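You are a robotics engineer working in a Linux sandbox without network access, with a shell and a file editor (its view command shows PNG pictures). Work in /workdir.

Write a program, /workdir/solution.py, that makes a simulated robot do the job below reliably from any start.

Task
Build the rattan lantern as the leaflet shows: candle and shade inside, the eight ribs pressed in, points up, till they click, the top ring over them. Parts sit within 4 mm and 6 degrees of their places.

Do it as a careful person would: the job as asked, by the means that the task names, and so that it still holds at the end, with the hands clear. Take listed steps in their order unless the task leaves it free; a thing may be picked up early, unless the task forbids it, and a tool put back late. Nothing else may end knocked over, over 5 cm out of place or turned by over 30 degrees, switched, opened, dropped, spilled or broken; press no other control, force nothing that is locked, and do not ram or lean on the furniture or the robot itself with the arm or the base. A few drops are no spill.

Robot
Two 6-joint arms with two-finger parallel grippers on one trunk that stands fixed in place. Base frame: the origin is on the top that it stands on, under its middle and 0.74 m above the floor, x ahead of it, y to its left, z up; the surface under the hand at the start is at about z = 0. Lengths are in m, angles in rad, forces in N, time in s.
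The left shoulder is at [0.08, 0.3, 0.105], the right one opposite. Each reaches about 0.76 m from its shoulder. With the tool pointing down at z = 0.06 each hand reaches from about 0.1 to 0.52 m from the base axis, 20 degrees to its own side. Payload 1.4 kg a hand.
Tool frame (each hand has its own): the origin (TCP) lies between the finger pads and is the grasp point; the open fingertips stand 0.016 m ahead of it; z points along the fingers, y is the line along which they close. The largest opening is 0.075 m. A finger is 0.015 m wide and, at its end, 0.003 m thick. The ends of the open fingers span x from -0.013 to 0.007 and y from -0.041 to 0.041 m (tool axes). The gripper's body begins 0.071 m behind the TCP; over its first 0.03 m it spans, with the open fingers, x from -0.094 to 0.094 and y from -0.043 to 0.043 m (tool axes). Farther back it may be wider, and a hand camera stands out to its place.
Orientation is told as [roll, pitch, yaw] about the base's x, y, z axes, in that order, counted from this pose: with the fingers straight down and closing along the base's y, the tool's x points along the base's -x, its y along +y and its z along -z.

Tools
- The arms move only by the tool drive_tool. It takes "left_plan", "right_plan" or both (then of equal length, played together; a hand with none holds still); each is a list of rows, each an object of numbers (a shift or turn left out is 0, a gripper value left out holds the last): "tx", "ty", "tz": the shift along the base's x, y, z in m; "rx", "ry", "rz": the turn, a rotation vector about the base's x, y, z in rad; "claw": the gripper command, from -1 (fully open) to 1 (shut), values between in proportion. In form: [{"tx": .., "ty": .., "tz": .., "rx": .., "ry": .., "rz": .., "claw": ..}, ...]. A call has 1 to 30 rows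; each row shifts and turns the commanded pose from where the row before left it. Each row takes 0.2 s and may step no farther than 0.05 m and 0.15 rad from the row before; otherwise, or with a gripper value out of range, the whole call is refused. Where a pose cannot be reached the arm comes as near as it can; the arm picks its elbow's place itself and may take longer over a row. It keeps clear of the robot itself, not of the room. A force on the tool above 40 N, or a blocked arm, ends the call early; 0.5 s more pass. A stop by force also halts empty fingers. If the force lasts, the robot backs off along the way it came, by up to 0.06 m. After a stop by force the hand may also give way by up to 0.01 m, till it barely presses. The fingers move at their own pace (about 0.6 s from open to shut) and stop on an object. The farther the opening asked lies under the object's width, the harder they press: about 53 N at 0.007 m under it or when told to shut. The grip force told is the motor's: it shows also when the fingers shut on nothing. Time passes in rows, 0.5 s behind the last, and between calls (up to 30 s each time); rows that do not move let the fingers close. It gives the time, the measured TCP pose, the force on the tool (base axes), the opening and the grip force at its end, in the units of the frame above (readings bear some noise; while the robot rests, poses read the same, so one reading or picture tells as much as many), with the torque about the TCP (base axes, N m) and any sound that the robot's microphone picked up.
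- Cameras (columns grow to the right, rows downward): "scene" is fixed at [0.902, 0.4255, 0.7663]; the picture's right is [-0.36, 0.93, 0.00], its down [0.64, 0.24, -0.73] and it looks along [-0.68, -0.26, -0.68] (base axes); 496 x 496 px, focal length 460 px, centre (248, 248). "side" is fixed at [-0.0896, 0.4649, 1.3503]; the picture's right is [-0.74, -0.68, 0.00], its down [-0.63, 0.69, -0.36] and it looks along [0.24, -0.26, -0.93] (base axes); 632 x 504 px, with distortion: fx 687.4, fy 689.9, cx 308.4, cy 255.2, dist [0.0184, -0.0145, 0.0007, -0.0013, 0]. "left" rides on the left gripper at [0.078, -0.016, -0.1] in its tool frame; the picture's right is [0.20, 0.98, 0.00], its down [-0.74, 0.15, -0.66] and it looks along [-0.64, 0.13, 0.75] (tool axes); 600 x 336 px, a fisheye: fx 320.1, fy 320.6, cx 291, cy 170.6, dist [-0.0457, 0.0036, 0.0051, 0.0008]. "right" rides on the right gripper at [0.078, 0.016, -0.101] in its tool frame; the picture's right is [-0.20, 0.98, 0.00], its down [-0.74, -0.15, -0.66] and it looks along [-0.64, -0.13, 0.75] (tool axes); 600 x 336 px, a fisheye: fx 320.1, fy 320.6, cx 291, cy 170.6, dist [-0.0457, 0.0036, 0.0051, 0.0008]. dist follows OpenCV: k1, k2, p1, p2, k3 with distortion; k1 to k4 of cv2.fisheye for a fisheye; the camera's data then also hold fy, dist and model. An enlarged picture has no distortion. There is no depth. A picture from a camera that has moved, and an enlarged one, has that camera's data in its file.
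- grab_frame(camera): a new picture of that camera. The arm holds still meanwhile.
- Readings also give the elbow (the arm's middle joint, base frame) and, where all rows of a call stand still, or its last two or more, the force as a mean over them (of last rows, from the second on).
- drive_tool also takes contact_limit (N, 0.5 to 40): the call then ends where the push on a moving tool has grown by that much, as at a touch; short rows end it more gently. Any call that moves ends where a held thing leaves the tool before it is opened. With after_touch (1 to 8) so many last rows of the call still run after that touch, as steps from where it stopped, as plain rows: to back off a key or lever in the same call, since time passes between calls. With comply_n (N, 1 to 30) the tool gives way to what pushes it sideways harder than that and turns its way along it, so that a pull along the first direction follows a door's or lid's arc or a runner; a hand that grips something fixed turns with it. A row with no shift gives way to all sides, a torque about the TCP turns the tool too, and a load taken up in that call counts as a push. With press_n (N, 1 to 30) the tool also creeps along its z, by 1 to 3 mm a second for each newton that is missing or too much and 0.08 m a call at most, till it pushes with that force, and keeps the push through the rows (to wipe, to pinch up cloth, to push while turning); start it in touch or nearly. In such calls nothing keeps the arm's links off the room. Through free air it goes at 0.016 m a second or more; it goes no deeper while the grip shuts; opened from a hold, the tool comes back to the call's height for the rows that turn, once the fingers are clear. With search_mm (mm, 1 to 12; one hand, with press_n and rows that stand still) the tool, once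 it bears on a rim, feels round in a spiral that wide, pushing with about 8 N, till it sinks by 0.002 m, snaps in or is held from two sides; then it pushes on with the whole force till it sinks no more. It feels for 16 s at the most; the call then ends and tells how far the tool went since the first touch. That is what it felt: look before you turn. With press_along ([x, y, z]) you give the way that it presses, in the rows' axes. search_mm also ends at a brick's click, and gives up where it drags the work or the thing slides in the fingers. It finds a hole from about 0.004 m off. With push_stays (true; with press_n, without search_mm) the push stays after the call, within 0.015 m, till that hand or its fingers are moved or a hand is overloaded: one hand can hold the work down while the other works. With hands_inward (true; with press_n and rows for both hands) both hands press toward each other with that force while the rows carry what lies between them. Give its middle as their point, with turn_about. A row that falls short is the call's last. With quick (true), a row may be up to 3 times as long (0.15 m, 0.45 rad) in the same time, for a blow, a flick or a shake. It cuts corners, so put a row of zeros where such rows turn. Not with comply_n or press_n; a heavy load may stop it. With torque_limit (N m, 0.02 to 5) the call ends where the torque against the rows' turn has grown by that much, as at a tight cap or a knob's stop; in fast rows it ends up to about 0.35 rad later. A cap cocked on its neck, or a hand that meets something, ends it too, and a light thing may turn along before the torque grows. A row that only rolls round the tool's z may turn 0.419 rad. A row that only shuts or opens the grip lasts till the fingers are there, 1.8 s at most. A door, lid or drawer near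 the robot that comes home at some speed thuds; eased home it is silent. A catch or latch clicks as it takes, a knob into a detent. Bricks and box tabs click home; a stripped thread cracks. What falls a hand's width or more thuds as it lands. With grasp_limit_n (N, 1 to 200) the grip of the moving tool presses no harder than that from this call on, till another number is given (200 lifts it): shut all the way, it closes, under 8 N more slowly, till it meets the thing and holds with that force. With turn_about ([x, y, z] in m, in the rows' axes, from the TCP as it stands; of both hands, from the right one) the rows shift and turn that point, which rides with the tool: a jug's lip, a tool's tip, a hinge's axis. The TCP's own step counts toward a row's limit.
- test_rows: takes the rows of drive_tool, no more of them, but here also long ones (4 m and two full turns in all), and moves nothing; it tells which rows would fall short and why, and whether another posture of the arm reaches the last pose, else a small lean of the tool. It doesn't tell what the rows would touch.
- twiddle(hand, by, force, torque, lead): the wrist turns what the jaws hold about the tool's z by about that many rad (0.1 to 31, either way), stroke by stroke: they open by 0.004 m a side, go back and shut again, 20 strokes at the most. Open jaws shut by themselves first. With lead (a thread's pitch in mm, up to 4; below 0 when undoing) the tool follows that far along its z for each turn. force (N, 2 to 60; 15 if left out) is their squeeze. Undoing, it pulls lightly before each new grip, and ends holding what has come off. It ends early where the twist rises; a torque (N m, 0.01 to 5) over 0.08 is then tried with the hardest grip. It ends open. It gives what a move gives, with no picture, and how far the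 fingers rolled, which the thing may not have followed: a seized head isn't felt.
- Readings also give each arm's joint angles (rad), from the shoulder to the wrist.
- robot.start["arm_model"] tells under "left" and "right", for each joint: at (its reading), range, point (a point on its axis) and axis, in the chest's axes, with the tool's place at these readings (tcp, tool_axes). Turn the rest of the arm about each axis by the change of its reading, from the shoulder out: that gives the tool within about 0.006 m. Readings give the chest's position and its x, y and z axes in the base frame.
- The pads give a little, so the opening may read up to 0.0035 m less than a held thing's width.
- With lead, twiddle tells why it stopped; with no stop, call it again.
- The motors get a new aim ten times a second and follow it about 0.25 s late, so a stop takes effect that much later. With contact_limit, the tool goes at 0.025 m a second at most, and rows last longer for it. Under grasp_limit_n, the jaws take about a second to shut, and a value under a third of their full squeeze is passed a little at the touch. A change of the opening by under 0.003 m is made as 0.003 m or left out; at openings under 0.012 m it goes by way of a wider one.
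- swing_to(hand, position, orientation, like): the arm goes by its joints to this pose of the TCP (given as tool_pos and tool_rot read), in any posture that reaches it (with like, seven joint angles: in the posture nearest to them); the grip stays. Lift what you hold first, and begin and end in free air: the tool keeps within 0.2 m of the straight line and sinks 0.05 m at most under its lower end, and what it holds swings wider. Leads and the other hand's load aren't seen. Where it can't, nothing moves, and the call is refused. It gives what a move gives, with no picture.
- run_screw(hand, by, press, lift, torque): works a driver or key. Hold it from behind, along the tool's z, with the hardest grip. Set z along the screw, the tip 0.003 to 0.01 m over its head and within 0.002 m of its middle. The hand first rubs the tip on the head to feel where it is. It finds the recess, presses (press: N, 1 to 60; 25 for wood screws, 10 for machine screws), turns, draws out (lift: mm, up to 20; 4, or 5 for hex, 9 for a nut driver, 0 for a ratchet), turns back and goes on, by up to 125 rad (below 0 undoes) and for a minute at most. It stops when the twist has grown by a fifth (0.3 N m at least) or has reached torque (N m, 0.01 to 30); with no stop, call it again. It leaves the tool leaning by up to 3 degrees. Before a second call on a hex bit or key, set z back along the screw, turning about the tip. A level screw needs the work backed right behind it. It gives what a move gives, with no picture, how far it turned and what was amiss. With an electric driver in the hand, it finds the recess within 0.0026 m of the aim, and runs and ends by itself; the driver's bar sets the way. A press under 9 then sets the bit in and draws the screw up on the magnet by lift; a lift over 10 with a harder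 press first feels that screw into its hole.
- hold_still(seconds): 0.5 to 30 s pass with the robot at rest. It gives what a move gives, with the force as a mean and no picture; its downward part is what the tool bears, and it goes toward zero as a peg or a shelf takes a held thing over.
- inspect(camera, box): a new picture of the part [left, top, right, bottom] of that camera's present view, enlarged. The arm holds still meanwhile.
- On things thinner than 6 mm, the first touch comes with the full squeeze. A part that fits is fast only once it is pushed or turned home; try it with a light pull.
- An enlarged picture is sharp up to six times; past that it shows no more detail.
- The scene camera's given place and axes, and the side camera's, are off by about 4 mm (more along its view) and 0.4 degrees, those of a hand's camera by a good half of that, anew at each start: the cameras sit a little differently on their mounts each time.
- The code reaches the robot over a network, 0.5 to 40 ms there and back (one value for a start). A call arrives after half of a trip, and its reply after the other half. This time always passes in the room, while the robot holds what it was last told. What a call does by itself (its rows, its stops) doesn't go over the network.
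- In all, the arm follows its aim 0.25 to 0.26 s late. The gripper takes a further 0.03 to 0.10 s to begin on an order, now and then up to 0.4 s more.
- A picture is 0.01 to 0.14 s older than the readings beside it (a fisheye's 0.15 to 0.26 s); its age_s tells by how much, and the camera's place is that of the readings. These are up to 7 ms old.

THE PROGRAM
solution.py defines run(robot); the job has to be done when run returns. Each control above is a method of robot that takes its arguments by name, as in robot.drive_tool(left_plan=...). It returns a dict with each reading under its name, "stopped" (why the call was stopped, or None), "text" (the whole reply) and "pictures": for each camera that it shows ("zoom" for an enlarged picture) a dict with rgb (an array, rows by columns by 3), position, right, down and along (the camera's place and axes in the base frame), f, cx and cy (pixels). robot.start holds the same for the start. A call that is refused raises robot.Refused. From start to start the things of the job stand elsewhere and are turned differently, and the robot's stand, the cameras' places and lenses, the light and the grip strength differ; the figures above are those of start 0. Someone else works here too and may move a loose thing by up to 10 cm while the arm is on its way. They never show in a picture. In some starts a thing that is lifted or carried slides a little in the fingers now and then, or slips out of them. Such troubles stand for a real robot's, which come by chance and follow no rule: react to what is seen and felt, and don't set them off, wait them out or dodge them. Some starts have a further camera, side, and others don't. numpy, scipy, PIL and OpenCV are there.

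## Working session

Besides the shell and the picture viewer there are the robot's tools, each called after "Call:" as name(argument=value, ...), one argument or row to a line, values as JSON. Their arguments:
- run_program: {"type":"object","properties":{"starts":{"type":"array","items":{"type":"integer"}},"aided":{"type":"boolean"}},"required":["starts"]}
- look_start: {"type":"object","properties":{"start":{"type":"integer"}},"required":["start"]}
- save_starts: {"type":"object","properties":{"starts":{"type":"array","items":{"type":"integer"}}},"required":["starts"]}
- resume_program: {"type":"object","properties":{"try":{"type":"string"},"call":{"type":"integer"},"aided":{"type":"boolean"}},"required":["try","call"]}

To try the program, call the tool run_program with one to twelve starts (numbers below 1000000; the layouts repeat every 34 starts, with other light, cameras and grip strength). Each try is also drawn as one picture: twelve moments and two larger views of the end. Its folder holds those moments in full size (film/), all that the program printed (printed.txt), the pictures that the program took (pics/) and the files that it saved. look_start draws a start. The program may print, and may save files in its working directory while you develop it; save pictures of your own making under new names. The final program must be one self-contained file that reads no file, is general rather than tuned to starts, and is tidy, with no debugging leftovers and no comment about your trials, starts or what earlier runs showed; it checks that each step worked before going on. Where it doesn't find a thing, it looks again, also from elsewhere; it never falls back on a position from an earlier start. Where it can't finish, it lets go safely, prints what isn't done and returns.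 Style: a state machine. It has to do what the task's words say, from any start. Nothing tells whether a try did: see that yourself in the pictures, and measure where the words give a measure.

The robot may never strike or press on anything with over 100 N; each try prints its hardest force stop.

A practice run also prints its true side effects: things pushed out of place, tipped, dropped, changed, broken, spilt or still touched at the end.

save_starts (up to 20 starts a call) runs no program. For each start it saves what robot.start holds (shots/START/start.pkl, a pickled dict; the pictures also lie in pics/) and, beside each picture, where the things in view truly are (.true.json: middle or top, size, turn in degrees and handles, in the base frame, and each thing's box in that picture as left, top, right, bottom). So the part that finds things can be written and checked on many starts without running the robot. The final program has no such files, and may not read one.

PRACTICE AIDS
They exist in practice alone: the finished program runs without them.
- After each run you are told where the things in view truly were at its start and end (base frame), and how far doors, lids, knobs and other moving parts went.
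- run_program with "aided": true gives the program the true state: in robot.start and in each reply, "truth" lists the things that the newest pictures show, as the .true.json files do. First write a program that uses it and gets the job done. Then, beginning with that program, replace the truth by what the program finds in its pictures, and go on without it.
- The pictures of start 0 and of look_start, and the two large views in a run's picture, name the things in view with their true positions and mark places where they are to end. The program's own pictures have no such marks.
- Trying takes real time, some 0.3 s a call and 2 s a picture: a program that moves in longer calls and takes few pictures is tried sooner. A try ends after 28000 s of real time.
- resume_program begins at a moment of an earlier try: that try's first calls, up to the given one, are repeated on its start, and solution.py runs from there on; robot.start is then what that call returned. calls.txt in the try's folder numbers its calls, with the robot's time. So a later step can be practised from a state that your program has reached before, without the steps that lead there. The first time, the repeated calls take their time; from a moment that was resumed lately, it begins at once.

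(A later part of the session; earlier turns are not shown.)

```bash
cd /workdir && cat src/d_rig.py src/e_plan.py
```

```text
# ---------------------------------------------------------------- driving and looking

OPEN_WIDTH = 0.075
ROW_KEYS = ("tx", "ty", "tz", "rx", "ry", "rz")
NO_LOAD = np.zeros((0, 4))

# Balls that fill a finger (x, z, radius) and the rest of the hand (x, y, z, radius), in mm.
FINGER = np.array([(-2, 14, 2), (5, 14, 2), (-10, 4, 2.5), (-2, 4, 2.5), (5, 4, 2.5),
                   (-20, -7, 3), (-8, -7, 3), (4, -7, 3), (-31, -19, 4), (-19, -19, 4),
                   (-8, -19, 4), (3, -19, 4), (-43, -34, 7), (-28, -34, 7), (-13, -34, 7),
                   (1, -34, 7), (-60, -54, 12), (-32, -54, 12), (-4, -54, 12), (-85, -63, 12)]) / 1e3
PALM = np.array([(x, y, -80, 14) for x in (-82, -56, -30, -5) for y in (-31, 0, 31)]
                + [(-44, 0, z, 32) for z in (-110, -145, -180)] + [(-82, 0, -100, 18)]) / 1e3
LINK_RADII = [0.058] + [0.046] * 8


class Trouble(Exception):
    """A step did not go as planned; the text tells what was seen or felt."""


class Arm:
    """Poses here are true ones; only aim and reading are in the motors' terms."""

    def __init__(self, rig, side):
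        self.rig, self.side = rig, side
        self.chain = Chain(rig.robot.start, side)
        self.linkage = Linkage(self.chain)
        self.foot = self.linkage.foot
        self.column = Drum(Pose(self.foot), 0.06, 0, 0.25)
        stalk = np.linspace([-0.015, 0, -0.125], self.chain.mount.at([0, 0, -0.011]), 8)
        self.palm = np.vstack([PALM, np.c_[stalk, [0.006] * 7 + [0.02]]])
        self.load, self.lag = NO_LOAD, np.zeros(6)
        self.note(rig.robot.start)
        self.aim = self.reading

    def note(self, reply):
        side = self.side
        self.reading = Pose(reply[side + "_tool_pos"], from_rpy(reply[side + "_tool_rot"]))
        self.width = reply[side + "_grip_width"]
        q = np.array(reply[side + "_joint angles"])[self.chain.used]
        exact = self.chain.solve(self.reading, q, true=False, margin=-0.05)
        self.q = q if exact is None else exact

    @property
    def hand(self):
        return self.chain.hand(self.q)

    @property
    def other(self):
        return self.rig.arms["left" if self.side == "right" else "right"]

    def hand_balls(self, width=None):
        """The hand as balls (x, y, z, radius) in its own frame."""
        x, z, r = FINGER.T
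        y = (self.width if width is None else width) / 2 + r
        return np.vstack([np.c_[x, y, z, r], np.c_[x, -y, z, r], self.palm])

    def balls(self, hands, width=None, load=NO_LOAD):
        """The arm with its hand and a load as centres and radii, for each of these hand poses."""
        joints = self.linkage.forward(self.linkage.inverse(hands)[0])[1]
        shoulder, elbow, knuckle, wrist = np.moveaxis(joints, -2, 0)
        motor = wrist + 0.066 * unit(np.cross(wrist - knuckle, np.cross(UP, wrist - self.foot)))
        links = [*np.linspace(elbow, knuckle, 6), *np.linspace(shoulder, elbow, 5)[2:4], motor]
        own = np.vstack([self.hand_balls(width), load])
        return (np.concatenate([np.stack(links, -2), hands.at(own[:, :3])], -2),
                np.r_[LINK_RADII, own[:, 3]])

    def solid(self, hand=None, load=NO_LOAD):
        return Balls(*self.balls(hand or self.hand, load=load))

    def gaps(self, hands, solids, width=None, load=NO_LOAD):
        """For each hand pose, the balls' centres and their gaps to the solids and the arms' feet."""
        centres, radii = self.balls(hands, width, load)
        gaps = np.min([solid.distance(centres) for solid in [*solids, self.other.column]], axis=0)
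        hand = np.s_[..., len(LINK_RADII):]
        gaps[hand] = np.minimum(gaps, self.column.distance(centres))[hand]
        return centres, gaps - radii

    def clearance(self, hands, solids, width=None, load=NO_LOAD):
        return self.gaps(hands, solids, width, load)[1].min(-1)

    def angles_for(self, hand):
        q = self.chain.solve(hand, self.linkage.inverse(hand)[0])
        if q is None:
            raise Trouble(f"a pose is out of the {self.side} arm's reach")
        return q

    def send(self, aims, opening=None, **options):
        """Command these read poses, one a row, and give the last reply."""
        rows = []
        for aim in aims:
            rows.append(dict(zip(ROW_KEYS, map(float, self.aim.gap(aim)))))
            self.aim = aim
        if opening is not None:
            rows[0]["claw"] = float(np.clip(1 - 2 * opening / OPEN_WIDTH, -1, 1))
        for first in range(0, len(rows), 30):
            reply = self.rig.robot.drive_tool(**{self.side + "_plan": rows[first:first + 30]}, **options)
            for arm in self.rig.arms.values():
                arm.note(reply)
            if reply["stopped"] or "out of reach" in reply["text"]:
                self.aim = self.reading
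                raise Trouble(f"the {self.side} arm stopped: {reply['stopped'] or 'out of reach'}")
        return reply

    def grip(self, opening):
        self.send([self.aim], opening)

    def move(self, *goals, step=0.02, opening=None, touching=False):
        """Go in straight lines through these poses; in free air, learn how far the joints lag."""
        aims = [self.aim]
        for goal in goals:
            start, q = aims[-1], self.angles_for(goal)
            gap = start.gap(self.chain.read(q + self.lag))
            count = int(max(norm(gap[:3]) / step, norm(gap[3:]) / min(0.12, 6 * step))) + 1
            aims += [start.nudged(gap * k / count) for k in range(1, count + 1)]
        reply = self.send(aims[1:], opening)
        if not touching:
            self.lag = np.clip(self.lag + 0.7 * (q - self.q), -0.04, 0.04)
        return reply

    def press(self, goal, forces):
        """Push straight down toward the goal, harder step by step; tell whether it clicked."""
        bias = self.lag
        for k, force in enumerate(forces):
            q = self.angles_for(goal.shifted(UP * min(0, self.hand.p[2] - goal.p[2])))
            if k > 0:
                bias = bias + 0.7 * (q - self.q)
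            aim = self.chain.read(q + bias - force * self.chain.yielding(self.q))
            clicked = "snap" in (self.send([self.aim.nudged(self.aim.gap(aim) / 2), aim]).get("heard") or "")
            if clicked:
                break
        self.move(goal.shifted(UP * (self.hand.p[2] - goal.p[2])), step=0.01, touching=True)
        return clicked

    def rise(self, height=0.24):
        """Lift the hand over the things on the table, leaning and drawing it back as reach needs."""
        hand = self.hand
        if hand.p[2] < height - 0.02:
            out = heading(bearing(hand.p - self.foot))
            lean, back = grid(rad(np.arange(0, 60, 7)), np.arange(5) * 0.03)
            goals = Pose(hand.p + (height - hand.p[2]) * UP - back[:, None] * out,
                         about(np.cross(out, UP), lean) @ hand.R)
            shortfall = np.maximum(0.2 - self.linkage.inverse(goals)[1], 0)
            self.move(goals[np.argmin(lean + 8 * back + 30 * shortfall)])

    def route(self, goal, solids, width=None):
        """Joint angles between which the arm can sweep freely to the goal, or None."""
        solids = solids + [self.other.solid(load=self.other.load)]
        ends = self.linkage.inverse(self.hand)[0], self.linkage.inverse(goal)[0]
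        low, high = self.linkage.limits.T + [[0.1], [-0.1]]
        places, room = self.gaps(self.linkage.forward(np.array(ends))[0], solids, width, self.load)

        def free(angles):
            """Near an end, each ball may be as close to things as it is there."""
            centres, gaps = self.gaps(self.linkage.forward(angles)[0], solids, width, self.load)
            wanted = (room - 0.003 + 0.15 * norm(centres[:, None] - places, axis=-1)).min(1)
            return (gaps > np.minimum(wanted, 0.022)).all(-1)

        def passable(a, b):
            way = np.linspace(a, b, int(np.abs(b - a).max() / 0.03) + 2)
            return free(way[2::5]).all() and free(way).all()

        if passable(*ends):
            return []
        random = self.rig.random
        for scatter in 0.15, 0.25, 0.4:
            along = random.uniform(-0.1, 1.1, (200, 1))
            nodes = ends[0] + along * (ends[1] - ends[0]) + random.normal(0, scatter, (200, 6)) * SWAY
            nodes = nodes[((nodes > low) & (nodes < high)).all(1)]
            nodes = nodes[self.linkage.inverse(self.linkage.forward(nodes)[0])[1] > 0.1]
            nodes = np.vstack([ends, nodes[free(nodes)]])
            way = shortest_way(nodes, passable)
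            if way is not None:
                return way
        return None

    def travel(self, goal, solids, opening=None):
        """Go to the goal round the solids and the other arm; tell whether there was a way."""
        vias = self.route(goal, solids, max(self.width, opening or 0))
        if vias is None:
            return False
        aims, start, self.lag = [], self.q, np.zeros(6)
        for stop in [*(self.linkage.forward(via)[0] for via in vias), goal]:
            end = self.chain.solve(stop, self.linkage.inverse(stop)[0], margin=0.02)
            if end is None:
                return False
            hands = self.linkage.forward(np.linspace(start, end, 9))[0]
            gaps = np.array([hands[k].gap(hands[k + 1]) for k in range(8)]).reshape(8, 2, 3)
            count = int(8 * (norm(gaps, axis=-1) / [0.035, 0.12]).max()) + 1
            shares = np.r_[0.4, np.arange(1, count), count - 0.3, count] / count
            aims += [self.chain.read(start + (end - start) * share) for share in shares]
            start = end
        self.send(aims, opening)
        if norm(self.hand.p - goal.p) > 0.025:
            self.aim = self.reading
            raise Trouble(f"the {self.side} arm did not arrive")
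        return True

    def vantages(self, needed, welcome, screens, distance, elevation, unlike):
        """Hand poses from which its camera sees the needed points past the screens, the best first.

        It counts to see the welcome points too, to be near the given distance and elevation,
        and to look from another side than the eyes in unlike.
        """
        random, count = self.rig.random, 12000
        points, middle = np.vstack([needed, welcome]), np.mean(needed, axis=0)
        lens, mount = self.rig.lenses[self.side], self.chain.mount
        far = distance * np.exp(random.normal(0, 0.22, count))
        high = np.clip(random.normal(elevation, 0.28, count), 0.15, 1.55)
        around, spin = random.uniform(-np.pi, np.pi, (2, count))
        out = np.cos(high)[:, None] * heading(around) + np.sin(high)[:, None] * UP
        rays = lens.ray(random.uniform([0.15, 0.12], [0.85, 0.45], (count, 2)) * lens.size)
        eyes = Pose(middle + far[:, None] * out, about(out, spin) @ swing(rays, -out))
        hands = eyes @ mount.inverse
        angles, room = self.linkage.inverse(hands)
        cost = (2 * np.log(far / distance) ** 2 + (high - elevation) ** 2
                + 0.05 * np.abs(angles - self.q).sum(-1) + 0.05 * (angles[:, 4] - np.pi / 2) ** 2)
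        for eye in unlike:
            cost += np.maximum(out @ unit(eye - middle), 0) ** 4
        keep = np.flatnonzero(room > 0.12)
        keep = keep[np.argsort(cost[keep])[:1200]]
        hands, eyes, cost = hands[keep], eyes[keep], cost[keep]
        local, own = hands.inverse.at(points), self.hand_balls(0)
        seen = (lens.inside(lens.project(mount.local(local)), 15)
                & ~Balls(own[:, :3], own[:, 3]).hides(local, mount.p)
                & ~hidden_by(screens, points, eyes.p[:, None]))
        cost += 4 * (1 - seen[:, :len(needed)].mean(1)) + 1.5 * (1 - seen.mean(1))
        return hands[np.argsort(cost)]

    def go_to_any(self, hands, solids, margin, opening=None):
        """Travel to the first of these poses that is free and has a way; tell whether one had."""
        crowd, tried = solids + [self.other.solid(load=self.other.load)], 0
        for first in range(0, len(hands.p), 60):
            some = hands[first:first + 60]
            for k in np.flatnonzero(self.clearance(some, crowd, opening) > margin):
                if self.travel(some[k], solids, opening):
                    return True
                tried += 1
                if tried == 3:
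                    return False
        return False

    def rests(self):
        """Poses in which the arm is drawn back and up, the outward ones first."""
        azimuth, reach = grid(rad(np.array([30, 50, 10, 70, -10, -30, -50])), [0.22, 0.3])
        azimuth = azimuth * np.sign(self.foot[1])
        return Pose(self.foot + reach[:, None] * heading(azimuth) + 0.28 * UP, tool_axes(azimuth, rad(38)))


SWAY = np.array([0.7, 1, 1, 1, 0.5, 0.5])


def shortest_way(nodes, passable):
    """The nodes on a short way from the first to the second, testing only the steps it needs."""
    lengths = norm((nodes[:, None] - nodes) / SWAY, axis=-1)
    costs, sure = lengths + lengths ** 2 / 3 + 0.3, set()
    for _ in range(40):
        before, way = dijkstra(costs, indices=1, return_predecessors=True)[1], [0]
        while way[-1] > 1 or len(way) == 1:
            way.append(before[way[-1]])
        if way[-1] != 1:
            return None
        for a, b in zip(way, way[1:]):
            if (a, b) not in sure and not passable(nodes[a], nodes[b]):
                costs[a, b] = costs[b, a] = np.inf
                break
            sure.add((a, b))
        else:
            return list(nodes[way[1:-1]])
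    return None


class Rig:
    """The robot with its two arms and its cameras."""

    def __init__(self, robot):
        self.robot, self.random = robot, np.random.default_rng(0)
        self.arms = {side: Arm(self, side) for side in ("left", "right")}
        pictures = robot.start["pictures"]
        self.lenses = {name: Lens(picture) for name, picture in pictures.items()}
        self.fixed = {name: (camera_pose(picture), spread_of(0.005, 0.005, 0.007, 0.007))
                      for name, picture in pictures.items() if name not in self.arms}

    def eye(self, name):
        if name in self.fixed:
            return self.fixed[name]
        arm = self.arms[name]
        return arm.chain.camera_doubt(arm.q)

    def solids(self):
        return [arm.solid() for arm in self.arms.values()]

    def sees(self, name, points, screens):
        """The share of these points that the camera has in plain sight."""
        eye, lens = self.eye(name)[0], self.lenses[name]
        return np.mean(lens.inside(lens.project(eye.local(points)))
                       & ~hidden_by(self.solids() + screens, points, eye.p))

    def view(self, name, picture):
        angles = self.arms[name].q if name in self.arms else None
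        return View(name, picture, *self.eye(name), angles, self.solids())

    def frame(self, name):
        return self.view(name, self.robot.grab_frame(camera=name)["pictures"][name])

    def zoom(self, name, points, margin=0.01):
        """An enlarged view of the space round these points."""
        eye, lens = self.eye(name)[0], self.lenses[name]
        cloud = np.reshape(points, (-1, 1, 3)) + margin * np.vstack([np.eye(3), -np.eye(3)])
        uv = np.clip(lens.project(eye.local(cloud.reshape(-1, 3))), 0, lens.size)
        low, high = uv.min(0), uv.max(0)
        side = np.minimum(max((high - low).max(), lens.size.max() / 6), lens.size)
        low = np.clip((low + high - side) / 2, 0, lens.size - side)
        box = [int(v) for v in (*low, *(low + side))]
        return self.view(name, self.robot.inspect(camera=name, box=box)["pictures"]["zoom"])

    def learn(self, fit):
        """Better a camera's pose from a fit of its one view to something that is known."""
        view = fit.views[0]
        eye, firmness = fit.sighting()
        if view.name in self.arms:
            self.arms[view.name].chain.learn(view.angles, eye, firmness)
        else:
            pose, doubt = self.fixed[view.name]
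            doubt = np.linalg.inv(np.linalg.inv(doubt) + firmness)
            self.fixed[view.name] = pose.nudged(doubt @ firmness @ pose.gap(eye)), doubt


# ---------------------------------------------------------------- what is where, and how to move it

@dataclass(eq=False)
class Part:
    kind: Kind
    pose: Pose
    doubt: np.ndarray = None

    def solid(self, margin=0.0):
        return self.kind.solid(self.pose, margin)

    @property
    def middle(self):
        return self.kind.middle(self.pose)


@dataclass
class Method:
    """How a kind is handled.

    grips are hand poses in the part's frame, with costs; each may be spun round the part's axis.
    The part rests at the height seat over the base's underside and meets its guide at mouth over
    that. It comes there by the stops (outward, upward), lined up at the last to within slack.
    """
    grips: Pose
    costs: np.ndarray
    spins: int
    width: float
    opening: float
    seat: float
    mouth: float
    stops: tuple
    slack: float


def candle_method():
    lean = rad(np.arange(-90, 91, 15))
    return Method(Pose(0.036 * UP, tool_axes(0, lean)), 0.5 * (lean - 0.3) ** 2, 24,
                  2 * CANDLE_RADIUS, OPEN_WIDTH, BASE_HEIGHT, 0.0075, ((0, 0.03), (0, 0.012)), 0.001)


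def shade_method():
    lean, side = grid(rad(np.arange(10, 61, 10)), [-1, 1])
    places = side[:, None] * SHADE_RIM * LEFT + (SHADE_HEIGHT - 0.008) * UP
    return Method(Pose(places, tool_axes(0, lean)), 2 * (lean - 0.4) ** 2, 24,
                  2 * SHADE_WIRE + 0.001, 0.03, BASE_HEIGHT, 0.0075,
                  ((0, FLAME_TOP + 0.018), (0, 0.025), (0, 0.013)), 0.0015)


def rib_method():
    lean, back = np.array([(a, 0.003) for a in range(10, 70, 7)] + [(a, 0.011) for a in (55, 65, 80)]).T
    places = (RIB_LENGTH - 0.013) * UP - back[:, None] * AHEAD
    return Method(Pose(places, tool_axes(0, rad(lean))), (rad(lean) - 0.7) ** 2 + 100 * back, 36,
                  0.012, 0.032, BASE_HEIGHT - HOLE_DEPTH, HOLE_DEPTH,
                  ((0.022, HOLE_DEPTH + 0.025), (0, HOLE_DEPTH + 0.004)), 0.0009)


def ring_method():
    lean, side, spin = grid(rad(np.arange(10, 51, 10)), [-1, 1], rad(np.array([0, 15, 30])))
    tips = 0.016 * np.cos(lean) + 0.007 * np.sin(lean)
    places = side[:, None] * (RING_RADIUS + RING_BORE) / 2 * LEFT + (tips[:, None] + 0.002) * UP
    stand_out = RIB_LENGTH - HOLE_DEPTH - SHADE_HEIGHT
    return Method(Pose(np.zeros(3), about(UP, spin)) @ Pose(places, tool_axes(0, lean)),
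                  2 * (lean - 0.35) ** 2, 8, RING_RADIUS - RING_BORE, 0.058,
                  BASE_HEIGHT + SHADE_HEIGHT, stand_out,
                  ((0, stand_out + 0.02), (0, stand_out + 0.005)), 0.0015)


METHODS = {CANDLE: candle_method(), SHADE: shade_method(), RIB: rib_method(), RING: ring_method()}
TABLE = Block(Pose(np.zeros(3)), [-1, -2, -1], [2, 2, BOARD])
POST = Drum(Pose(np.zeros(3)), 0.055, 0, 0.5)
UNSEEN = Block(Pose(np.zeros(3)), [0.13, -2, -1], [2, 2, 0.165])


class World:
    """The base, the parts that are built in, those that lie about, and what stands round them."""

    def __init__(self, base):
        self.base, self.built, self.loose, self.racks = base, [], [], []
        self.open_seats = [Part(kind, base @ Pose(place + method.seat * UP))
                           for kind, method in METHODS.items()
                           for place in (HOLES if kind is RIB else np.zeros((1, 3)))]
        self.board = base.p + np.c_[tuple(grid(np.linspace(-0.1, 0.14, 12), np.linspace(-0.38, 0.38, 30), [0]))]
        # The arms keep out of the space behind the board, where the leaflet stands, and beside it.
        self.bounds = [POST, Block(Pose(base.p + 0.165 * AHEAD, about(LEFT, 0.28)), [0, -0.45, 0], [0.4, 0.45, 0.28]),
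                       Block(Pose(base.p), [0.03, 0.46, -1], [1, 1, 0.14]),
                       Block(Pose(base.p), [0.03, -1, -1], [1, -0.46, 0.14])]

    def screens(self, but=None, margin=0.0):
        """The solids that can hide something."""
        parts = [Part(BASE, self.base)] + self.built + self.loose
        return [part.solid(margin) for part in parts if part is not but] + self.racks

    def obstacles(self, but=None):
        flames = [Drum(part.pose, 0.006, 0, FLAME_TOP) for part in self.built + self.loose
                  if part.kind is CANDLE and part is not but]
        collar = Drum(self.base, COLLAR_OUTER, 0, BASE_HEIGHT + 0.008)
        return self.screens(but) + flames + [collar] + self.bounds

    def twins(self, kind, but=None):
        return [part.solid(0.002) for part in self.built + self.loose if part.kind is kind and part is not but]

    def missing(self, kind):
        return sum(seat.kind is kind for seat in self.open_seats) - sum(part.kind is kind for part in self.loose)

    def racks_under(self, parts):
        """Ribs that stand on the board stand in a rack, which runs on to the next of them."""
        feet = np.array([part.pose.p * [1, 1, 0] for part in parts if part.kind is RIB and part.pose.tilt < 0.3
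                         and norm(part.pose.p - self.base.p) > BASE_RADIUS])
        rows = [sorted(feet - foot, key=norm)[:2][-1] for foot in feet]
        return [Block(Pose(foot, about(UP, bearing(row))), [-0.03, -0.016, 0], [0.03, 0.016, 0.035])
                for foot, row in zip(feet, rows)]

    def note_racks(self):
        self.racks += [new for new in self.racks_under(self.loose)
                       if all(norm(rack.pose.p - new.pose.p) > 0.02 for rack in self.racks)]

    def shape(self, pose, eye):
        """The outline of the lantern as far as it is built, for a base at this pose."""
        edges = base_shape(pose, eye)
        for part in self.built:
            if part.kind is RIB:
                edges += rib_waist(pose @ self.base.inverse @ part.pose, eye)
        return edges

    def stops(self, seat):
        """The shifts from a seat to the stops on the way to it."""
        out = unit((seat.pose.p - self.base.p) * [1, 1, 0])
        return [outward * out + upward * UP for outward, upward in METHODS[seat.kind].stops]

    def free_places(self, part, random):
        """Poses in which this part could rest on the board, clear of everything else."""
        kind, count = part.kind, 400
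        places = self.base.p + random.uniform([-0.08, -0.3, 0], [0.1, 0.34, 0], (count, 3))
        lying = kind is RIB or (kind is not RING and part.pose.tilt > 1)
        tilts = random.choice([np.pi / 2, 0], count) * lying if kind is not RIB else np.full(count, np.pi / 2)
        axes = about(heading(random.uniform(-np.pi, np.pi, count)), tilts)
        middles = places + np.where(tilts > 0, kind.radius, kind.height / 2)[:, None] * UP
        poses = Pose(middles, axes) @ Pose(-kind.height / 2 * UP)
        balls = kind.balls(Pose(np.zeros(3)))
        gaps = np.min([solid.distance(poses.at(balls[:, :3])) for solid in self.obstacles(part)], axis=0)
        return [poses[k] for k in np.flatnonzero((gaps - balls[:, 3]).min(-1) > 0.025)[:50]]


@dataclass
class Plan:
    """Take the part with this grip, lift it so far, and bring it to the goal by these shifts."""
    cost: float
    arm: Arm
    part: Part
    grip: Pose
    lift: float
    goal: Pose = None
    stops: list = None
    seat: Part = None


APPROACH = Pose([0, 0, -0.075])
LIFTS = (0.12, 0.08, 0.05)
ASIDE = [0.05 * UP]


def spun(count):
    return Pose(np.zeros(3), about(UP, np.arange(count) * 2 * np.pi / count))


def lifted(pose, hands, height):
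    """A standing part is drawn out along its axis."""
    return hands.shifted(height * (pose.z if pose.tilt < 0.35 else UP))


def strain(arm, passes, solids, width, floor):
    """How awkward it is for the arm to go through these arrays of hand poses; inf where it can't."""
    angles, room = zip(*map(arm.linkage.inverse, passes))
    room = np.min(room, axis=0)
    q, able = angles[0], room > 0.1
    cost = np.where(able, 0.08 / np.maximum(room, 0.1) + 0.6 * (q[..., 4] - np.pi / 2) ** 2 + 0.1 * q[..., 5] ** 2, np.inf)
    gap = np.full(cost.shape, 0.02)
    for hands in passes:
        if able.any():
            centres, radii = arm.balls(hands[able], width)
            height = centres[..., 2] - radii - floor
            fingers = np.s_[..., len(LINK_RADII):len(LINK_RADII) + 2 * len(FINGER)]
            height[fingers] += 0.012
            gaps = np.minimum(arm.clearance(hands[able], solids, width), np.where(height.min(-1) > 0.012, 1, 0))
            gap[able] = np.minimum(gap[able], gaps)
            able &= gap > 0.001
    return np.where(able, cost + 3 * (1 - gap / 0.02) ** 2, np.inf)


def pickings(world, arm, part):
    """For each of the kind's grips, the cost, grip and lift of the best way to take the part."""
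    method = METHODS[part.kind]
    grips = spun(method.spins) @ method.grips[:, None]
    hands = part.pose @ grips
    floor = min(BOARD, part.kind.rims(part.pose)[:, 2].min())
    lift = np.select([arm.linkage.inverse(lifted(part.pose, hands, h))[1] > 0.15 for h in LIFTS], LIFTS, LIFTS[-1])
    passes = [hands, hands @ APPROACH, lifted(part.pose, hands, lift[..., None])]
    cost = strain(arm, passes, world.obstacles(part), method.opening, floor) + 4 * (LIFTS[0] - lift)
    best = np.arange(len(cost)), cost.argmin(1)
    return cost[best] + method.costs, grips[best], lift[best]


def placings(world, arm, part, grips, goal, stops):
    """For each grip, the cost and the hand pose of the best way to put the part down at the goal."""
    method = METHODS[part.kind]
    hands = goal @ spun(method.spins) @ grips[:, None]
    passes = [hands, hands.shifted(stops[0]), hands.shifted(0.035 * UP)]
    cost = strain(arm, passes, world.obstacles(part), method.width + 0.012, BOARD)
    best = np.arange(len(cost)), cost.argmin(1)
    return cost[best], hands[best]


def telltales(seat):
    """The points that have to be seen to line a part up with its seat."""
    kind, method = seat.kind, METHODS[seat.kind]
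    low = method.mouth + 0.002
    return kind.rims(seat.pose, (low, low + (0.045 if kind is RIB else kind.height)))


def blindness(world, arm, seat):
    """For each grip, a cost if neither the arm's own camera nor the other's could watch the seat."""
    if seat.kind is not RIB:
        return 0
    points, screens, other = telltales(seat)[::2], world.screens(), arm.other
    eyes = other.vantages(points, points[:0], screens, 0.28, rad(45), [])[:20] @ other.chain.mount
    hidden = hidden_by(screens, points, eyes.p[:, None]).mean(-1).min()
    foot = (METHODS[RIB].grips @ arm.chain.mount).inverse.p
    lens = arm.rig.lenses[arm.side]
    return np.where(lens.inside(lens.project(foot), 10), 1, 4) * hidden


def cheapest(plans):
    return min((plan for plan in plans if np.isfinite(plan.cost)), key=lambda plan: plan.cost, default=None)


class Planner:
    """Plans for one seat. The more chance, the more its plans differ from time to time."""

    def __init__(self, world, rig, parts, seat, chance):
        self.world, self.rig, self.parts, self.seat, self.chance = world, rig, parts, seat, chance
        self.grips, self.stops, self.seatings = METHODS[seat.kind].grips, world.stops(seat), {}
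        for arm in rig.arms.values():
            cost, hands = placings(world, arm, parts[0], self.grips, seat.pose, self.stops)
            if np.isfinite(cost).any():
                self.seatings[arm] = cost + blindness(world, arm, seat), hands

    def join(self, arm, part, taking, putting, *target):
        (first, grips, lifts), (second, hands) = taking, putting
        cost = first + second + self.chance * self.rig.random.random(len(first))
        k = cost.argmin()
        return Plan(cost[k], arm, part, grips[k], lifts[k], hands[k] @ grips[k].inverse, *target)

    def direct(self, parts):
        """The best way to bring one of these parts straight to the seat, or None."""
        return cheapest(self.join(arm, part, pickings(self.world, arm, part), putting, self.stops, self.seat)
                        for arm, putting in self.seatings.items() for part in parts)

    def indirect(self):
        """The best way to lay a part down elsewhere so that it can be seated from there, or None."""
        plans = []
        for part in self.parts[:2]:
            takings = {arm: pickings(self.world, arm, part) for arm in self.rig.arms.values()}
            for place in self.world.free_places(part, self.rig.random):
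                first = cheapest(self.join(arm, part, taking, placings(self.world, arm, part, self.grips, place, ASIDE), ASIDE)
                                 for arm, taking in takings.items() if np.isfinite(taking[0]).any())
                if first is not None:
                    first.cost += self.prospect(part, place)
                    plans.append(first)
        return cheapest(plans)

    def prospect(self, part, place):
        """The cost of seating the part if it lay at this place."""
        pose, part.pose = part.pose, place
        plan = self.direct([part])
        part.pose = pose
        return 20 if plan is None else plan.cost


def replan(world, rig, arm, part, grip, seat):
    """A way to put down a part that is held with this grip: at the seat, or with None anywhere free."""
    places, stops = (world.free_places(part, rig.random), ASIDE) if seat is None else ([seat.pose], world.stops(seat))
    plans = []
    for place in places:
        cost, hands = placings(world, arm, part, grip[None], place, stops)
        plans.append(Plan(cost[0], arm, part, grip, 0, hands[0] @ grip.inverse, stops, seat))
    return cheapest(plans)
```

```bash
cd /workdir && cat src/a_geom.py src/b1_space.py src/b_view.py
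```

```text
from dataclasses import dataclass
from functools import cached_property

import cv2
import numpy as np
from scipy.sparse.csgraph import dijkstra

AHEAD, LEFT, UP = np.eye(3)
TOOL_DOWN = np.diag([-1.0, 1.0, -1.0])
CROSSING = -np.cross(np.eye(3)[:, None], np.eye(3)).reshape(3, 9)
rad = np.radians
norm = np.linalg.norm


# ---------------------------------------------------------------- geometry

def turn(v):
    """Rotation matrix of a rotation vector, or of each in an array."""
    v = np.asarray(v, float)
    if v.ndim == 1:
        return cv2.Rodrigues(v)[0]
    angle, K = norm(v, axis=-1)[..., None, None], skew(unit(v))
    return np.eye(3) + np.sin(angle) * K + (1 - np.cos(angle)) * K @ K


def about(axis, angle):
    return turn(np.asarray(angle, float)[..., None] * axis)


def turn_of(R):
    """Rotation vector of a rotation matrix."""
    v = np.array([R[2, 1] - R[1, 2], R[0, 2] - R[2, 0], R[1, 0] - R[0, 1]]) / 2
    s, c = norm(v), (np.trace(R) - 1) / 2
    if c < -0.99:
        return cv2.Rodrigues(R)[0].ravel()
    return v if s < 1e-9 else v * np.arctan2(s, c) / s


def from_rpy(rpy):
    return about(UP, rpy[2]) @ about(LEFT, rpy[1]) @ about(AHEAD, rpy[0]) @ TOOL_DOWN


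def squared_up(M):
    U, _, V = np.linalg.svd(np.asarray(M, float))
    return U @ V


def unit(v):
    return v / (norm(v, axis=-1, keepdims=True) + 1e-12)


def skew(v):
    return (v @ CROSSING).reshape(v.shape + (3,))


def heading(a):
    a = np.asarray(a, float)
    return np.stack([np.cos(a), np.sin(a), 0 * a], -1)


def bearing(v):
    return np.arctan2(v[..., 1], v[..., 0])


def wrap(a, period=2 * np.pi):
    return (a + period / 2) % period - period / 2


def swing(a, b):
    """The least rotation that takes direction a to direction b."""
    return about(unit(np.cross(a, b + 1e-9)), angle_between(a, b))


def angle_between(a, b):
    return np.arctan2(norm(np.cross(a, b), axis=-1), (a * b).sum(-1))


def grid(*ranges):
    """Every combination of these values, as flat arrays."""
    return [a.ravel() for a in np.meshgrid(*ranges, indexing="ij")]


class Pose:
    """A place p with axes R (columns), or an array of such."""

    def __init__(self, p, R=np.eye(3)):
        self.p, self.R = np.array(p, float), R
        if self.p.shape[:-1] != R.shape[:-2]:
            shape = np.broadcast_shapes(self.p.shape[:-1], R.shape[:-2])
            self.p, self.R = np.broadcast_to(p, shape + (3,)), np.broadcast_to(R, shape + (3, 3))

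    def __matmul__(self, other):
        return Pose(self.p + (self.R @ other.p[..., None])[..., 0], self.R @ other.R)

    def __getitem__(self, index):
        return Pose(self.p[index], self.R[index])

    @property
    def inverse(self):
        return Pose(-(self.p[..., None, :] @ self.R)[..., 0, :], self.R.swapaxes(-1, -2))

    @property
    def z(self):
        return self.R[..., 2]

    @property
    def tilt(self):
        return angle_between(self.z, UP)

    def at(self, local):
        local = np.asarray(local, float)
        return (self.p if local.ndim == 1 else self.p[..., None, :]) + local @ self.R.swapaxes(-1, -2)

    def local(self, points):
        return (np.asarray(points, float) - self.p) @ self.R

    def shifted(self, d):
        return Pose(self.p + d, self.R)

    def nudged(self, x):
        return Pose(self.p + x[..., :3], turn(x[..., 3:]) @ self.R)

    def gap(self, other):
        """The shift and turn that take this pose to the other."""
        return np.concatenate([other.p - self.p, turn_of(other.R @ self.R.T)])


def tool_axes(azimuth, lean, roll=0.0, sideways=0.0):
    """Fingers down, rolled, then leaned so that they point forward along the azimuth."""
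    return (about(UP, azimuth) @ about(-LEFT, lean) @ about(AHEAD, sideways) @ about(UP, roll)
            @ TOOL_DOWN)


# ---------------------------------------------------------------- solids
# Each tells how far points lie from it, and which points it hides from an eye.

class Drum:
    """A cylinder along its pose's z, or with a bore a tube."""

    def __init__(self, pose, radius, low, high, bore=None):
        self.pose, self.radius, self.low, self.high, self.bore = pose, radius, low, high, bore

    def distance(self, points):
        local = self.pose.local(points)
        r = np.hypot(local[..., 0], local[..., 1])
        out = r - self.radius if self.bore is None else np.maximum(r - self.radius, self.bore - r)
        beyond = np.maximum(self.low - local[..., 2], local[..., 2] - self.high)
        return np.where((out > 0) & (beyond > 0), np.hypot(out, beyond), np.maximum(out, beyond))

    def hides(self, points, eye):
        start = self.pose.local(points)
        ray = self.pose.local(eye) - start
        ends = (np.array([self.low, self.high]) - start[..., 2:]) / (ray[..., 2:] + 1e-12)
        enter, leave = np.maximum(ends.min(-1), 0), np.minimum(ends.max(-1), 1)

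        def radius_at(t):
            return norm(start[..., :2] + t[..., None] * ray[..., :2], axis=-1)

        nearest = -(start * ray)[..., :2].sum(-1) / ((ray[..., :2] ** 2).sum(-1) + 1e-12)
        crossing = (leave > enter) & (radius_at(np.clip(nearest, enter, leave)) < self.radius)
        return crossing & (np.maximum(radius_at(enter), radius_at(leave)) > (self.bore or 0))


class Block:
    def __init__(self, pose, low, high):
        self.pose, self.corners = pose, np.array([low, high], float)

    def distance(self, points):
        local = self.pose.local(points)
        out = np.maximum(self.corners[0] - local, local - self.corners[1])
        return norm(np.maximum(out, 0), axis=-1) + np.minimum(out.max(-1), 0)

    def hides(self, points, eye):
        start = self.pose.local(points)
        ray = self.pose.local(eye) - start + 1e-12
        first, second = ((corner - start) / ray for corner in self.corners)
        enter, leave = np.minimum(first, second).max(-1), np.maximum(first, second).min(-1)
        return np.minimum(leave, 1) > np.maximum(enter, 0)


class Balls:
    def __init__(self, centres, radii):
        self.centres, self.radii = centres, radii

    def squares(self, points):
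        return ((points ** 2).sum(-1, keepdims=True) - 2 * points @ self.centres.T
                + (self.centres ** 2).sum(1))

    def distance(self, points):
        return (np.sqrt(np.abs(self.squares(points))) - self.radii).min(-1)

    def hides(self, points, eye):
        """The last stretch to the eye is left out: that is the camera's own housing."""
        ray, length = unit(eye - points), norm(eye - points, axis=-1, keepdims=True)
        along = ray @ self.centres.T - (ray * points).sum(-1, keepdims=True)
        t = np.clip(along, 0, length - 0.04)
        return (self.squares(points) - 2 * t * along + t * t < (self.radii + 0.003) ** 2).any(-1)


def hidden_by(solids, points, eye):
    hidden = np.zeros((points - eye).shape[:-1], bool)
    for solid in solids:
        hidden |= solid.hides(points, eye)
    return hidden


# ---------------------------------------------------------------- pictures

# Mixes of the logarithms of red, green and blue.
LIGHT, RED, WARM, BROWN, WHITE = range(5)
CHANNELS = np.array([[0.5, 0.5, 0], [2.5, -2.5, 0], [1.2, 0.3, -1.5], [2, -1, -1],
                     [-1.5, -0.4, 2.4]], np.float32)


def camera_pose(picture):
    axes = np.transpose([picture["right"], picture["down"], picture["along"]])
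    return Pose(picture["position"], squared_up(axes))


def sample(image, uv):
    """The image's values at an array of places."""
    flat = np.asarray(uv, np.float32).reshape(-1, 2)
    count = len(flat)
    flat = np.resize(flat, (count // 1024 + 1, 1024, 2))
    values = cv2.remap(image, flat, None, cv2.INTER_LINEAR, borderMode=cv2.BORDER_REPLICATE)
    return values.reshape(-1, *image.shape[2:])[:count].reshape(uv.shape[:-1] + image.shape[2:])


class Lens:
    def __init__(self, picture):
        self.size = np.array(picture["rgb"].shape[1::-1])
        self.f = np.array([picture["f"], picture.get("fy", picture["f"])])
        self.centre = np.array([picture["cx"], picture["cy"]]) - 0.5
        self.dist, self.model = picture.get("dist"), picture.get("model")

    def project(self, local):
        xy, z, k = local[..., :2], local[..., 2:], self.dist
        if self.model == "fisheye":
            r = norm(xy, axis=-1, keepdims=True) + 1e-12
            t = np.minimum(np.arctan2(r, z), 1.4)
            xy = xy / r * t * np.polyval([k[3], k[2], k[1], k[0], 1], t * t)
        else:
            xy = xy / np.maximum(z, 1e-3)
            if k is not None:
                r2 = np.minimum((xy ** 2).sum(-1, keepdims=True), 1.5)
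                slant = np.array([k[3], k[2]])
                xy = (xy * (np.polyval([k[4], k[1], k[0], 1], r2) + 2 * (xy @ slant)[..., None])
                      + r2 * slant)
        return xy * self.f + self.centre

    def ray(self, uv):
        """The direction in which a pixel looks."""
        xy = np.zeros(uv.shape)
        for _ in range(3):
            xy += (uv - self.project(self.ideal_ray(xy))) / self.f
        return self.ideal_ray(xy)

    def ideal_ray(self, xy):
        r = norm(xy, axis=-1, keepdims=True)
        t = r if self.model == "fisheye" else np.arctan(r)
        return np.concatenate([unit(xy) * np.sin(t), np.cos(t)], -1)

    def inside(self, uv, margin=2):
        return ((uv >= margin) & (uv <= self.size - 1 - margin)).all(-1)


class View:
    """A picture, the best guess of its camera's pose with its covariance, and the arms in it."""

    def __init__(self, name, picture, pose, doubt, angles, arms):
        self.name, self.pose, self.doubt, self.angles, self.arms = name, pose, doubt, angles, arms
        self.rgb, self.lens = picture["rgb"], Lens(picture)
        self.log = np.log(cv2.GaussianBlur(self.rgb.astype(np.float32), (0, 0), 0.6) + 8)
        self.slope_maps = {}

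    @property
    def tint(self):
        red, green, blue = cv2.split(self.log)
        return np.dstack([red - green, green - blue, green])

    @cached_property
    def clear(self):
        return self.free_of(self.arms, 5)

    def free_of(self, solids, step):
        """A picture that is 0 where one of the solids lies along the line of sight, else 1."""
        size = self.lens.size
        centres = [(np.arange(n) + 0.5) * side / n - 0.5 for side, n in zip(size, size // step)]
        ends = self.pose.at(3 * self.lens.ray(np.dstack(np.meshgrid(*centres))))
        return cv2.resize(np.float32(~hidden_by(solids, ends, self.pose.p)), tuple(size))

    def project(self, points, pose=None):
        return self.lens.project((pose or self.pose).local(points))

    def blur_at(self, point):
        """How far off, by the camera's doubt and the pixels' size, it may show a point."""
        lever = lever_of(point[None], self.pose.p)[0]
        return np.hypot(np.sqrt(np.trace(lever @ self.doubt @ lever.T) / 3),
                        norm(point - self.pose.p) / self.lens.f[0])

    def slopes(self, channel, blur):
        """A channel's gradient, scaled so that a step of height h reads h."""
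        blur = 2 ** (round(2 * np.log2(max(blur, 1.0))) / 2)
        if (channel, blur) not in self.slope_maps:
            if len(self.slope_maps) > 8:
                del self.slope_maps[next(iter(self.slope_maps))]
            smooth = cv2.GaussianBlur(self.log @ CHANNELS[channel], (0, 0), blur)
            gain = 2.5 * np.hypot(blur, 1.0)
            self.slope_maps[channel, blur] = np.dstack(np.gradient(smooth)[::-1]) * np.float32(gain)
        return self.slope_maps[channel, blur]


# ---------------------------------------------------------------- fitting outlines

class Edge:
    """Points of an outline, across which a channel rises (sign 1), falls (-1) or just changes (0)."""

    def __init__(self, points, along, outward, channel, sign, slack=0.0003):
        self.points, self.channel, self.sign, self.slack = points, channel, sign, slack
        self.along = np.broadcast_to(along, points.shape)
        self.outward = np.broadcast_to(outward, points.shape)

    def only(self, keep):
        return Edge(self.points[keep], self.along[keep], self.outward[keep],
                    self.channel, self.sign, self.slack)


def circle(pose, radius, height, count, *look):
    out = heading(np.arange(count) * 2 * np.pi / count)
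    return Edge(pose.at(radius * out + height * UP), np.cross(UP, out) @ pose.R.T, out @ pose.R.T, *look)


def arc(pose, radius, height, count, eye, near, *look):
    """The half of a circle that faces the eye (near), or the other half."""
    edge = circle(pose, radius, height, count, *look)
    facing = (edge.outward * unit(eye - edge.points)).sum(1)
    return edge.only(facing > 0.1 if near else facing < -0.1)


def collar(pose, radius, height, count, eye, near, way, *look):
    """An arc that is crossed along the cylinder, upward (way 1) or downward (-1)."""
    edge = arc(pose, radius, height, count, eye, near, *look)
    return Edge(edge.points, edge.along, way * pose.z, *look)


def end(pose, radius, height, count, eye, way, *look):
    """The outline of a cylinder's upper (way 1) or lower (-1) end."""
    turned_away = way * (pose.local(eye)[2] - height) < 0
    return collar(pose, radius, height, count, eye, turned_away, way, *look)


def flanks(pose, radii, heights, count, eye, *look):
    """The two straight sides of a cylinder or cone as the eye sees them."""
    local, radii = pose.local(eye), np.broadcast_to(radii, 2)
    level = radii[0] + (radii[1] - radii[0]) * (local[2] - heights[0]) / (heights[1] - heights[0])
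    spread = np.arccos(np.clip(level / norm(local[:2]), -0.95, 0.95))
    edges = []
    for out in heading(bearing(local) + np.array([-spread, spread])):
        low, high = pose.at(np.outer(radii, out) + np.outer(heights, UP))
        edges.append(Edge(np.linspace(low, high, count), unit(high - low), pose.R @ out, *look))
    return edges


def padded(edge, thickness, eye):
    """The outline of a round wire that is laid along the edge, on its outward side."""
    across = unit(np.cross(edge.along, eye - edge.points))
    across *= np.sign((across * edge.outward).sum(1, keepdims=True))
    return Edge(edge.points + thickness * across, edge.along, across, edge.channel, edge.sign, edge.slack)


def root_of(covariance):
    values, vectors = np.linalg.eigh(covariance)
    return vectors * np.sqrt(np.maximum(values, 0))


def spread_of(xy=0.0, z=0.0, tilt=0.0, spin=0.0):
    return np.diag([xy, xy, z, tilt, tilt, spin]) ** 2


def lever_of(points, centre):
    """How points move with a shift and a turn about the centre."""
    turning = np.cross(np.eye(3)[:, None], points - centre).transpose(1, 2, 0)
    return np.concatenate([np.broadcast_to(np.eye(3), turning.shape), turning], 2)


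class Trace:
    """An edge as it should appear in one view, linear in the unknowns of a fit."""

    def __init__(self, index, view, edge, eye, motion, mask):
        self.index, self.view, self.edge, self.mask = index, view, edge, mask
        self.uv = view.project(edge.points, eye)
        moved = view.project(edge.points + 1e-5 * np.eye(3)[:, None], eye)
        gain = ((moved - self.uv) / 1e-5).transpose(1, 2, 0)
        along = unit(np.einsum("nij,nj->ni", gain, edge.along))
        normal = along[:, ::-1] * [1, -1]
        side = np.einsum("ni,nij,nj->n", normal, gain, edge.outward)
        self.normal = normal * ((edge.sign or 1) * np.sign(side))[:, None]
        self.scale = norm(np.einsum("ni,nij->nj", normal, gain), axis=1).mean()
        self.J = gain @ motion

    def rows(self, size):
        """How far each point moves across the edge, in metres, with each unknown."""
        rows, eye = np.zeros((len(self.uv), size)), 6 * self.index + 6
        rows[:, np.r_[:6, eye:eye + 6]] = np.einsum("ni,nij->nj", self.normal, self.J) / self.scale
        return rows

    def contrast(self, uv, blur):
        slopes = sample(self.view.slopes(self.edge.channel, blur), uv)
        contrast = (slopes * self.normal).sum(-1) * self.view.lens.inside(uv)
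        if self.edge.sign == 0:
            contrast = 0.7 * np.abs(contrast)
        return contrast if self.mask is None else contrast * sample(self.mask, uv)

    def scores(self, steps, blur):
        shifts = (steps @ self.J.reshape(-1, steps.shape[1]).T).reshape(len(steps), -1, 2)
        contrast = self.contrast(self.uv + shifts, blur * self.scale)
        return np.maximum(np.tanh(contrast / 0.2), -0.3).sum(1)

    def offsets(self, width):
        """Per point, how far off (in metres) the best edge lies, and its contrast."""
        pixels = max(width * self.scale, 2.5)
        s = np.linspace(-pixels, pixels, 21)
        profile = self.contrast(self.uv + s[:, None, None] * self.normal, pixels / 4)
        k = np.clip((profile * (1 - 0.4 * (s / pixels) ** 2)[:, None]).argmax(0), 1, 19)
        before, peak, after = (profile[k + d, np.arange(len(k))] for d in (-1, 0, 1))
        fine = (before - after) / np.minimum(2 * (before - 2 * peak + after), -1e-9)
        offset = (s[k] + np.clip(fine, -2, 2) * (s[1] - s[0])) / self.scale
        return offset, np.where(np.abs(fine) < 2, peak, 0)


class Fit:
    """Finds a shape's pose in some views, while the cameras may shift within their doubt.

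    shape(pose, eye) lists the edges that an eye at that place sees. The arms and the solids
    may hide some of them; where the twins of the shape show, the pictures are ignored.
    """

    def __init__(self, views, shape, pose, doubt, solids=(), twins=(), grain=0.003):
        self.views, self.shape, self.solids, self.guess = views, shape, list(solids), pose
        self.masks = [view.free_of(twins, 4) if twins else None for view in views]
        self.roots = [root_of(doubt)] + [root_of(view.doubt) for view in views]
        self.u = np.zeros(6 * len(self.roots))
        self.search(grain)
        for width in (0.7, 0.4, 0.25, 0.2):
            self.refine(width * grain)
        self.pose = self.poses()[0]

    def poses(self):
        guesses = [self.guess] + [view.pose for view in self.views]
        return [guess.nudged(root @ u)
                for guess, root, u in zip(guesses, self.roots, self.u.reshape(-1, 6))]

    def traces(self):
        pose, *eyes = self.poses()
        found = []
        for k, (view, eye, mask) in enumerate(zip(self.views, eyes, self.masks)):
            edges = self.shape(pose, eye.p)
            points = np.vstack([edge.points for edge in edges])
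            uv = view.project(points, eye)
            visible = view.lens.inside(uv) & ~hidden_by(view.arms + self.solids, points, eye.p)
            if mask is not None:
                visible &= sample(mask, uv) > 0.5
            for edge, keep in zip(edges, np.split(visible, np.cumsum([len(e.points) for e in edges]))):
                if keep.sum() < 3:
                    continue
                edge = edge.only(keep)
                motion = np.dstack([lever_of(edge.points, pose.p) @ self.roots[0],
                                    -lever_of(edge.points, eye.p) @ self.roots[k + 1]])
                found.append(Trace(k, view, edge, eye, motion, mask))
        return found

    def search(self, grain):
        """Draw many poses, keep those that the edges favour, and narrow down on them."""
        random, size = np.random.default_rng(0), len(self.u)
        tries = min(len(self.views), 5)
        best, firmness, count = self.u[None], 0.7 * np.eye(size), 3000
        for blur, kept in ((1.0, 60), (0.7, 30), (0.5, 15), (0.35, 8), (0.25, 1)):
            traces = self.traces()
            if not traces:
                return
            # Each pose is tried with several shifts of each camera, and keeps the best of them.
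            noise = random.standard_normal((int(count / tries ** 0.7), size))
            cloud = best[np.arange(len(noise)) % len(best)] + noise @ root_of(np.linalg.inv(firmness)).T
            cloud = np.tile(np.vstack([best, cloud]), (tries, 1, 1))
            wobble = root_of(np.linalg.inv(firmness[6:, 6:]))
            cloud[1:, :, 6:] += random.standard_normal(cloud[1:, :, 6:].shape) @ wobble.T
            cloud = cloud.reshape(tries, -1, len(self.roots), 6)
            merits = -0.002 * (cloud ** 2).sum(-1) / np.r_[1, [len(self.views)] * len(self.views)]
            points = sum(len(trace.uv) for trace in traces)
            for t in traces:
                steps = (cloud - self.u.reshape(-1, 6))[:, :, [0, t.index + 1]].reshape(-1, 12)
                merits[..., t.index + 1] += t.scores(steps, blur * grain).reshape(tries, -1) / points
            cloud = np.take_along_axis(cloud, merits.argmax(0)[None, ..., None], 0).reshape(-1, size)
            best, count = cloud[np.argsort(-merits.max(0).sum(-1))[:kept]], 900
            self.u = best[0]
            across = np.vstack([trace.rows(size) for trace in traces])
            firmness = across.T @ across / points / (0.35 * blur * grain) ** 2 + 4 * np.eye(size)

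    def refine(self, width):
        traces, size = self.traces(), len(self.u)
        self.H, self.b = np.zeros((size, size)), np.zeros(size)
        self.seen, self.expected = np.zeros(len(self.views)), np.zeros(len(self.views))
        if traces:
            rows, offsets, weights, widths, owner = [], [], [], [], []
            for t in traces:
                offset, contrast = t.offsets(width)
                slack = np.hypot(t.edge.slack, 0.5 / t.scale)
                rows.append(t.rows(size))
                offsets.append(offset)
                clear = np.clip(contrast / 0.05 - 1, 0, 1)
                weights.append([clear, clear * min(1, 8 / len(offset)) / slack ** 2])
                widths.append(np.full(len(offset), max(width / 2, slack)))
                owner.append(np.full(len(offset), t.index))
            rows, offsets, widths, owner = map(np.concatenate, (rows, offsets, widths, owner))
            clear, weights = np.concatenate(weights, axis=1)
            step = np.zeros(size)
            for _ in range(4):
                misfit = (offsets - rows @ step) / widths
                w = weights / (1 + misfit ** 2) ** 2
                self.H, pull = (rows.T * w) @ rows, (rows.T * w) @ offsets
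                step = np.linalg.solve(self.H + np.eye(size), pull - self.u)
            self.b = pull + self.H @ self.u
            self.u = self.u + step
            self.seen = np.bincount(owner, clear * (np.abs(misfit) < 1.5), len(self.views))
            self.expected = np.bincount(owner, minlength=len(self.views))
        firmness = self.H + np.eye(size)
        self.doubt = self.roots[0] @ np.linalg.inv(firmness)[:6, :6] @ self.roots[0].T
        self.eye_doubts = [root @ np.linalg.inv(firmness[k:k + 6, k:k + 6]) @ root.T
                           for k, root in zip(range(6, size, 6), self.roots[1:])]
        self.support = self.seen.sum() / max(self.expected.sum(), 30)
        self.supports = np.sort(self.seen / np.maximum(self.expected, 30))[::-1]

    @property
    def proof(self):
        """The share of the outline that shows in the three best views."""
        return self.supports[:3].sum() / 3

    def sighting(self):
        """What the only view alone says of its camera: a pose and its information."""
        H, back = self.H[6:, 6:], np.linalg.inv(self.roots[1])
        u = np.linalg.solve(H + 1e-3 * np.eye(6), self.b[6:])
        return self.views[0].pose.nudged(self.roots[1] @ u), back.T @ H @ back
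```

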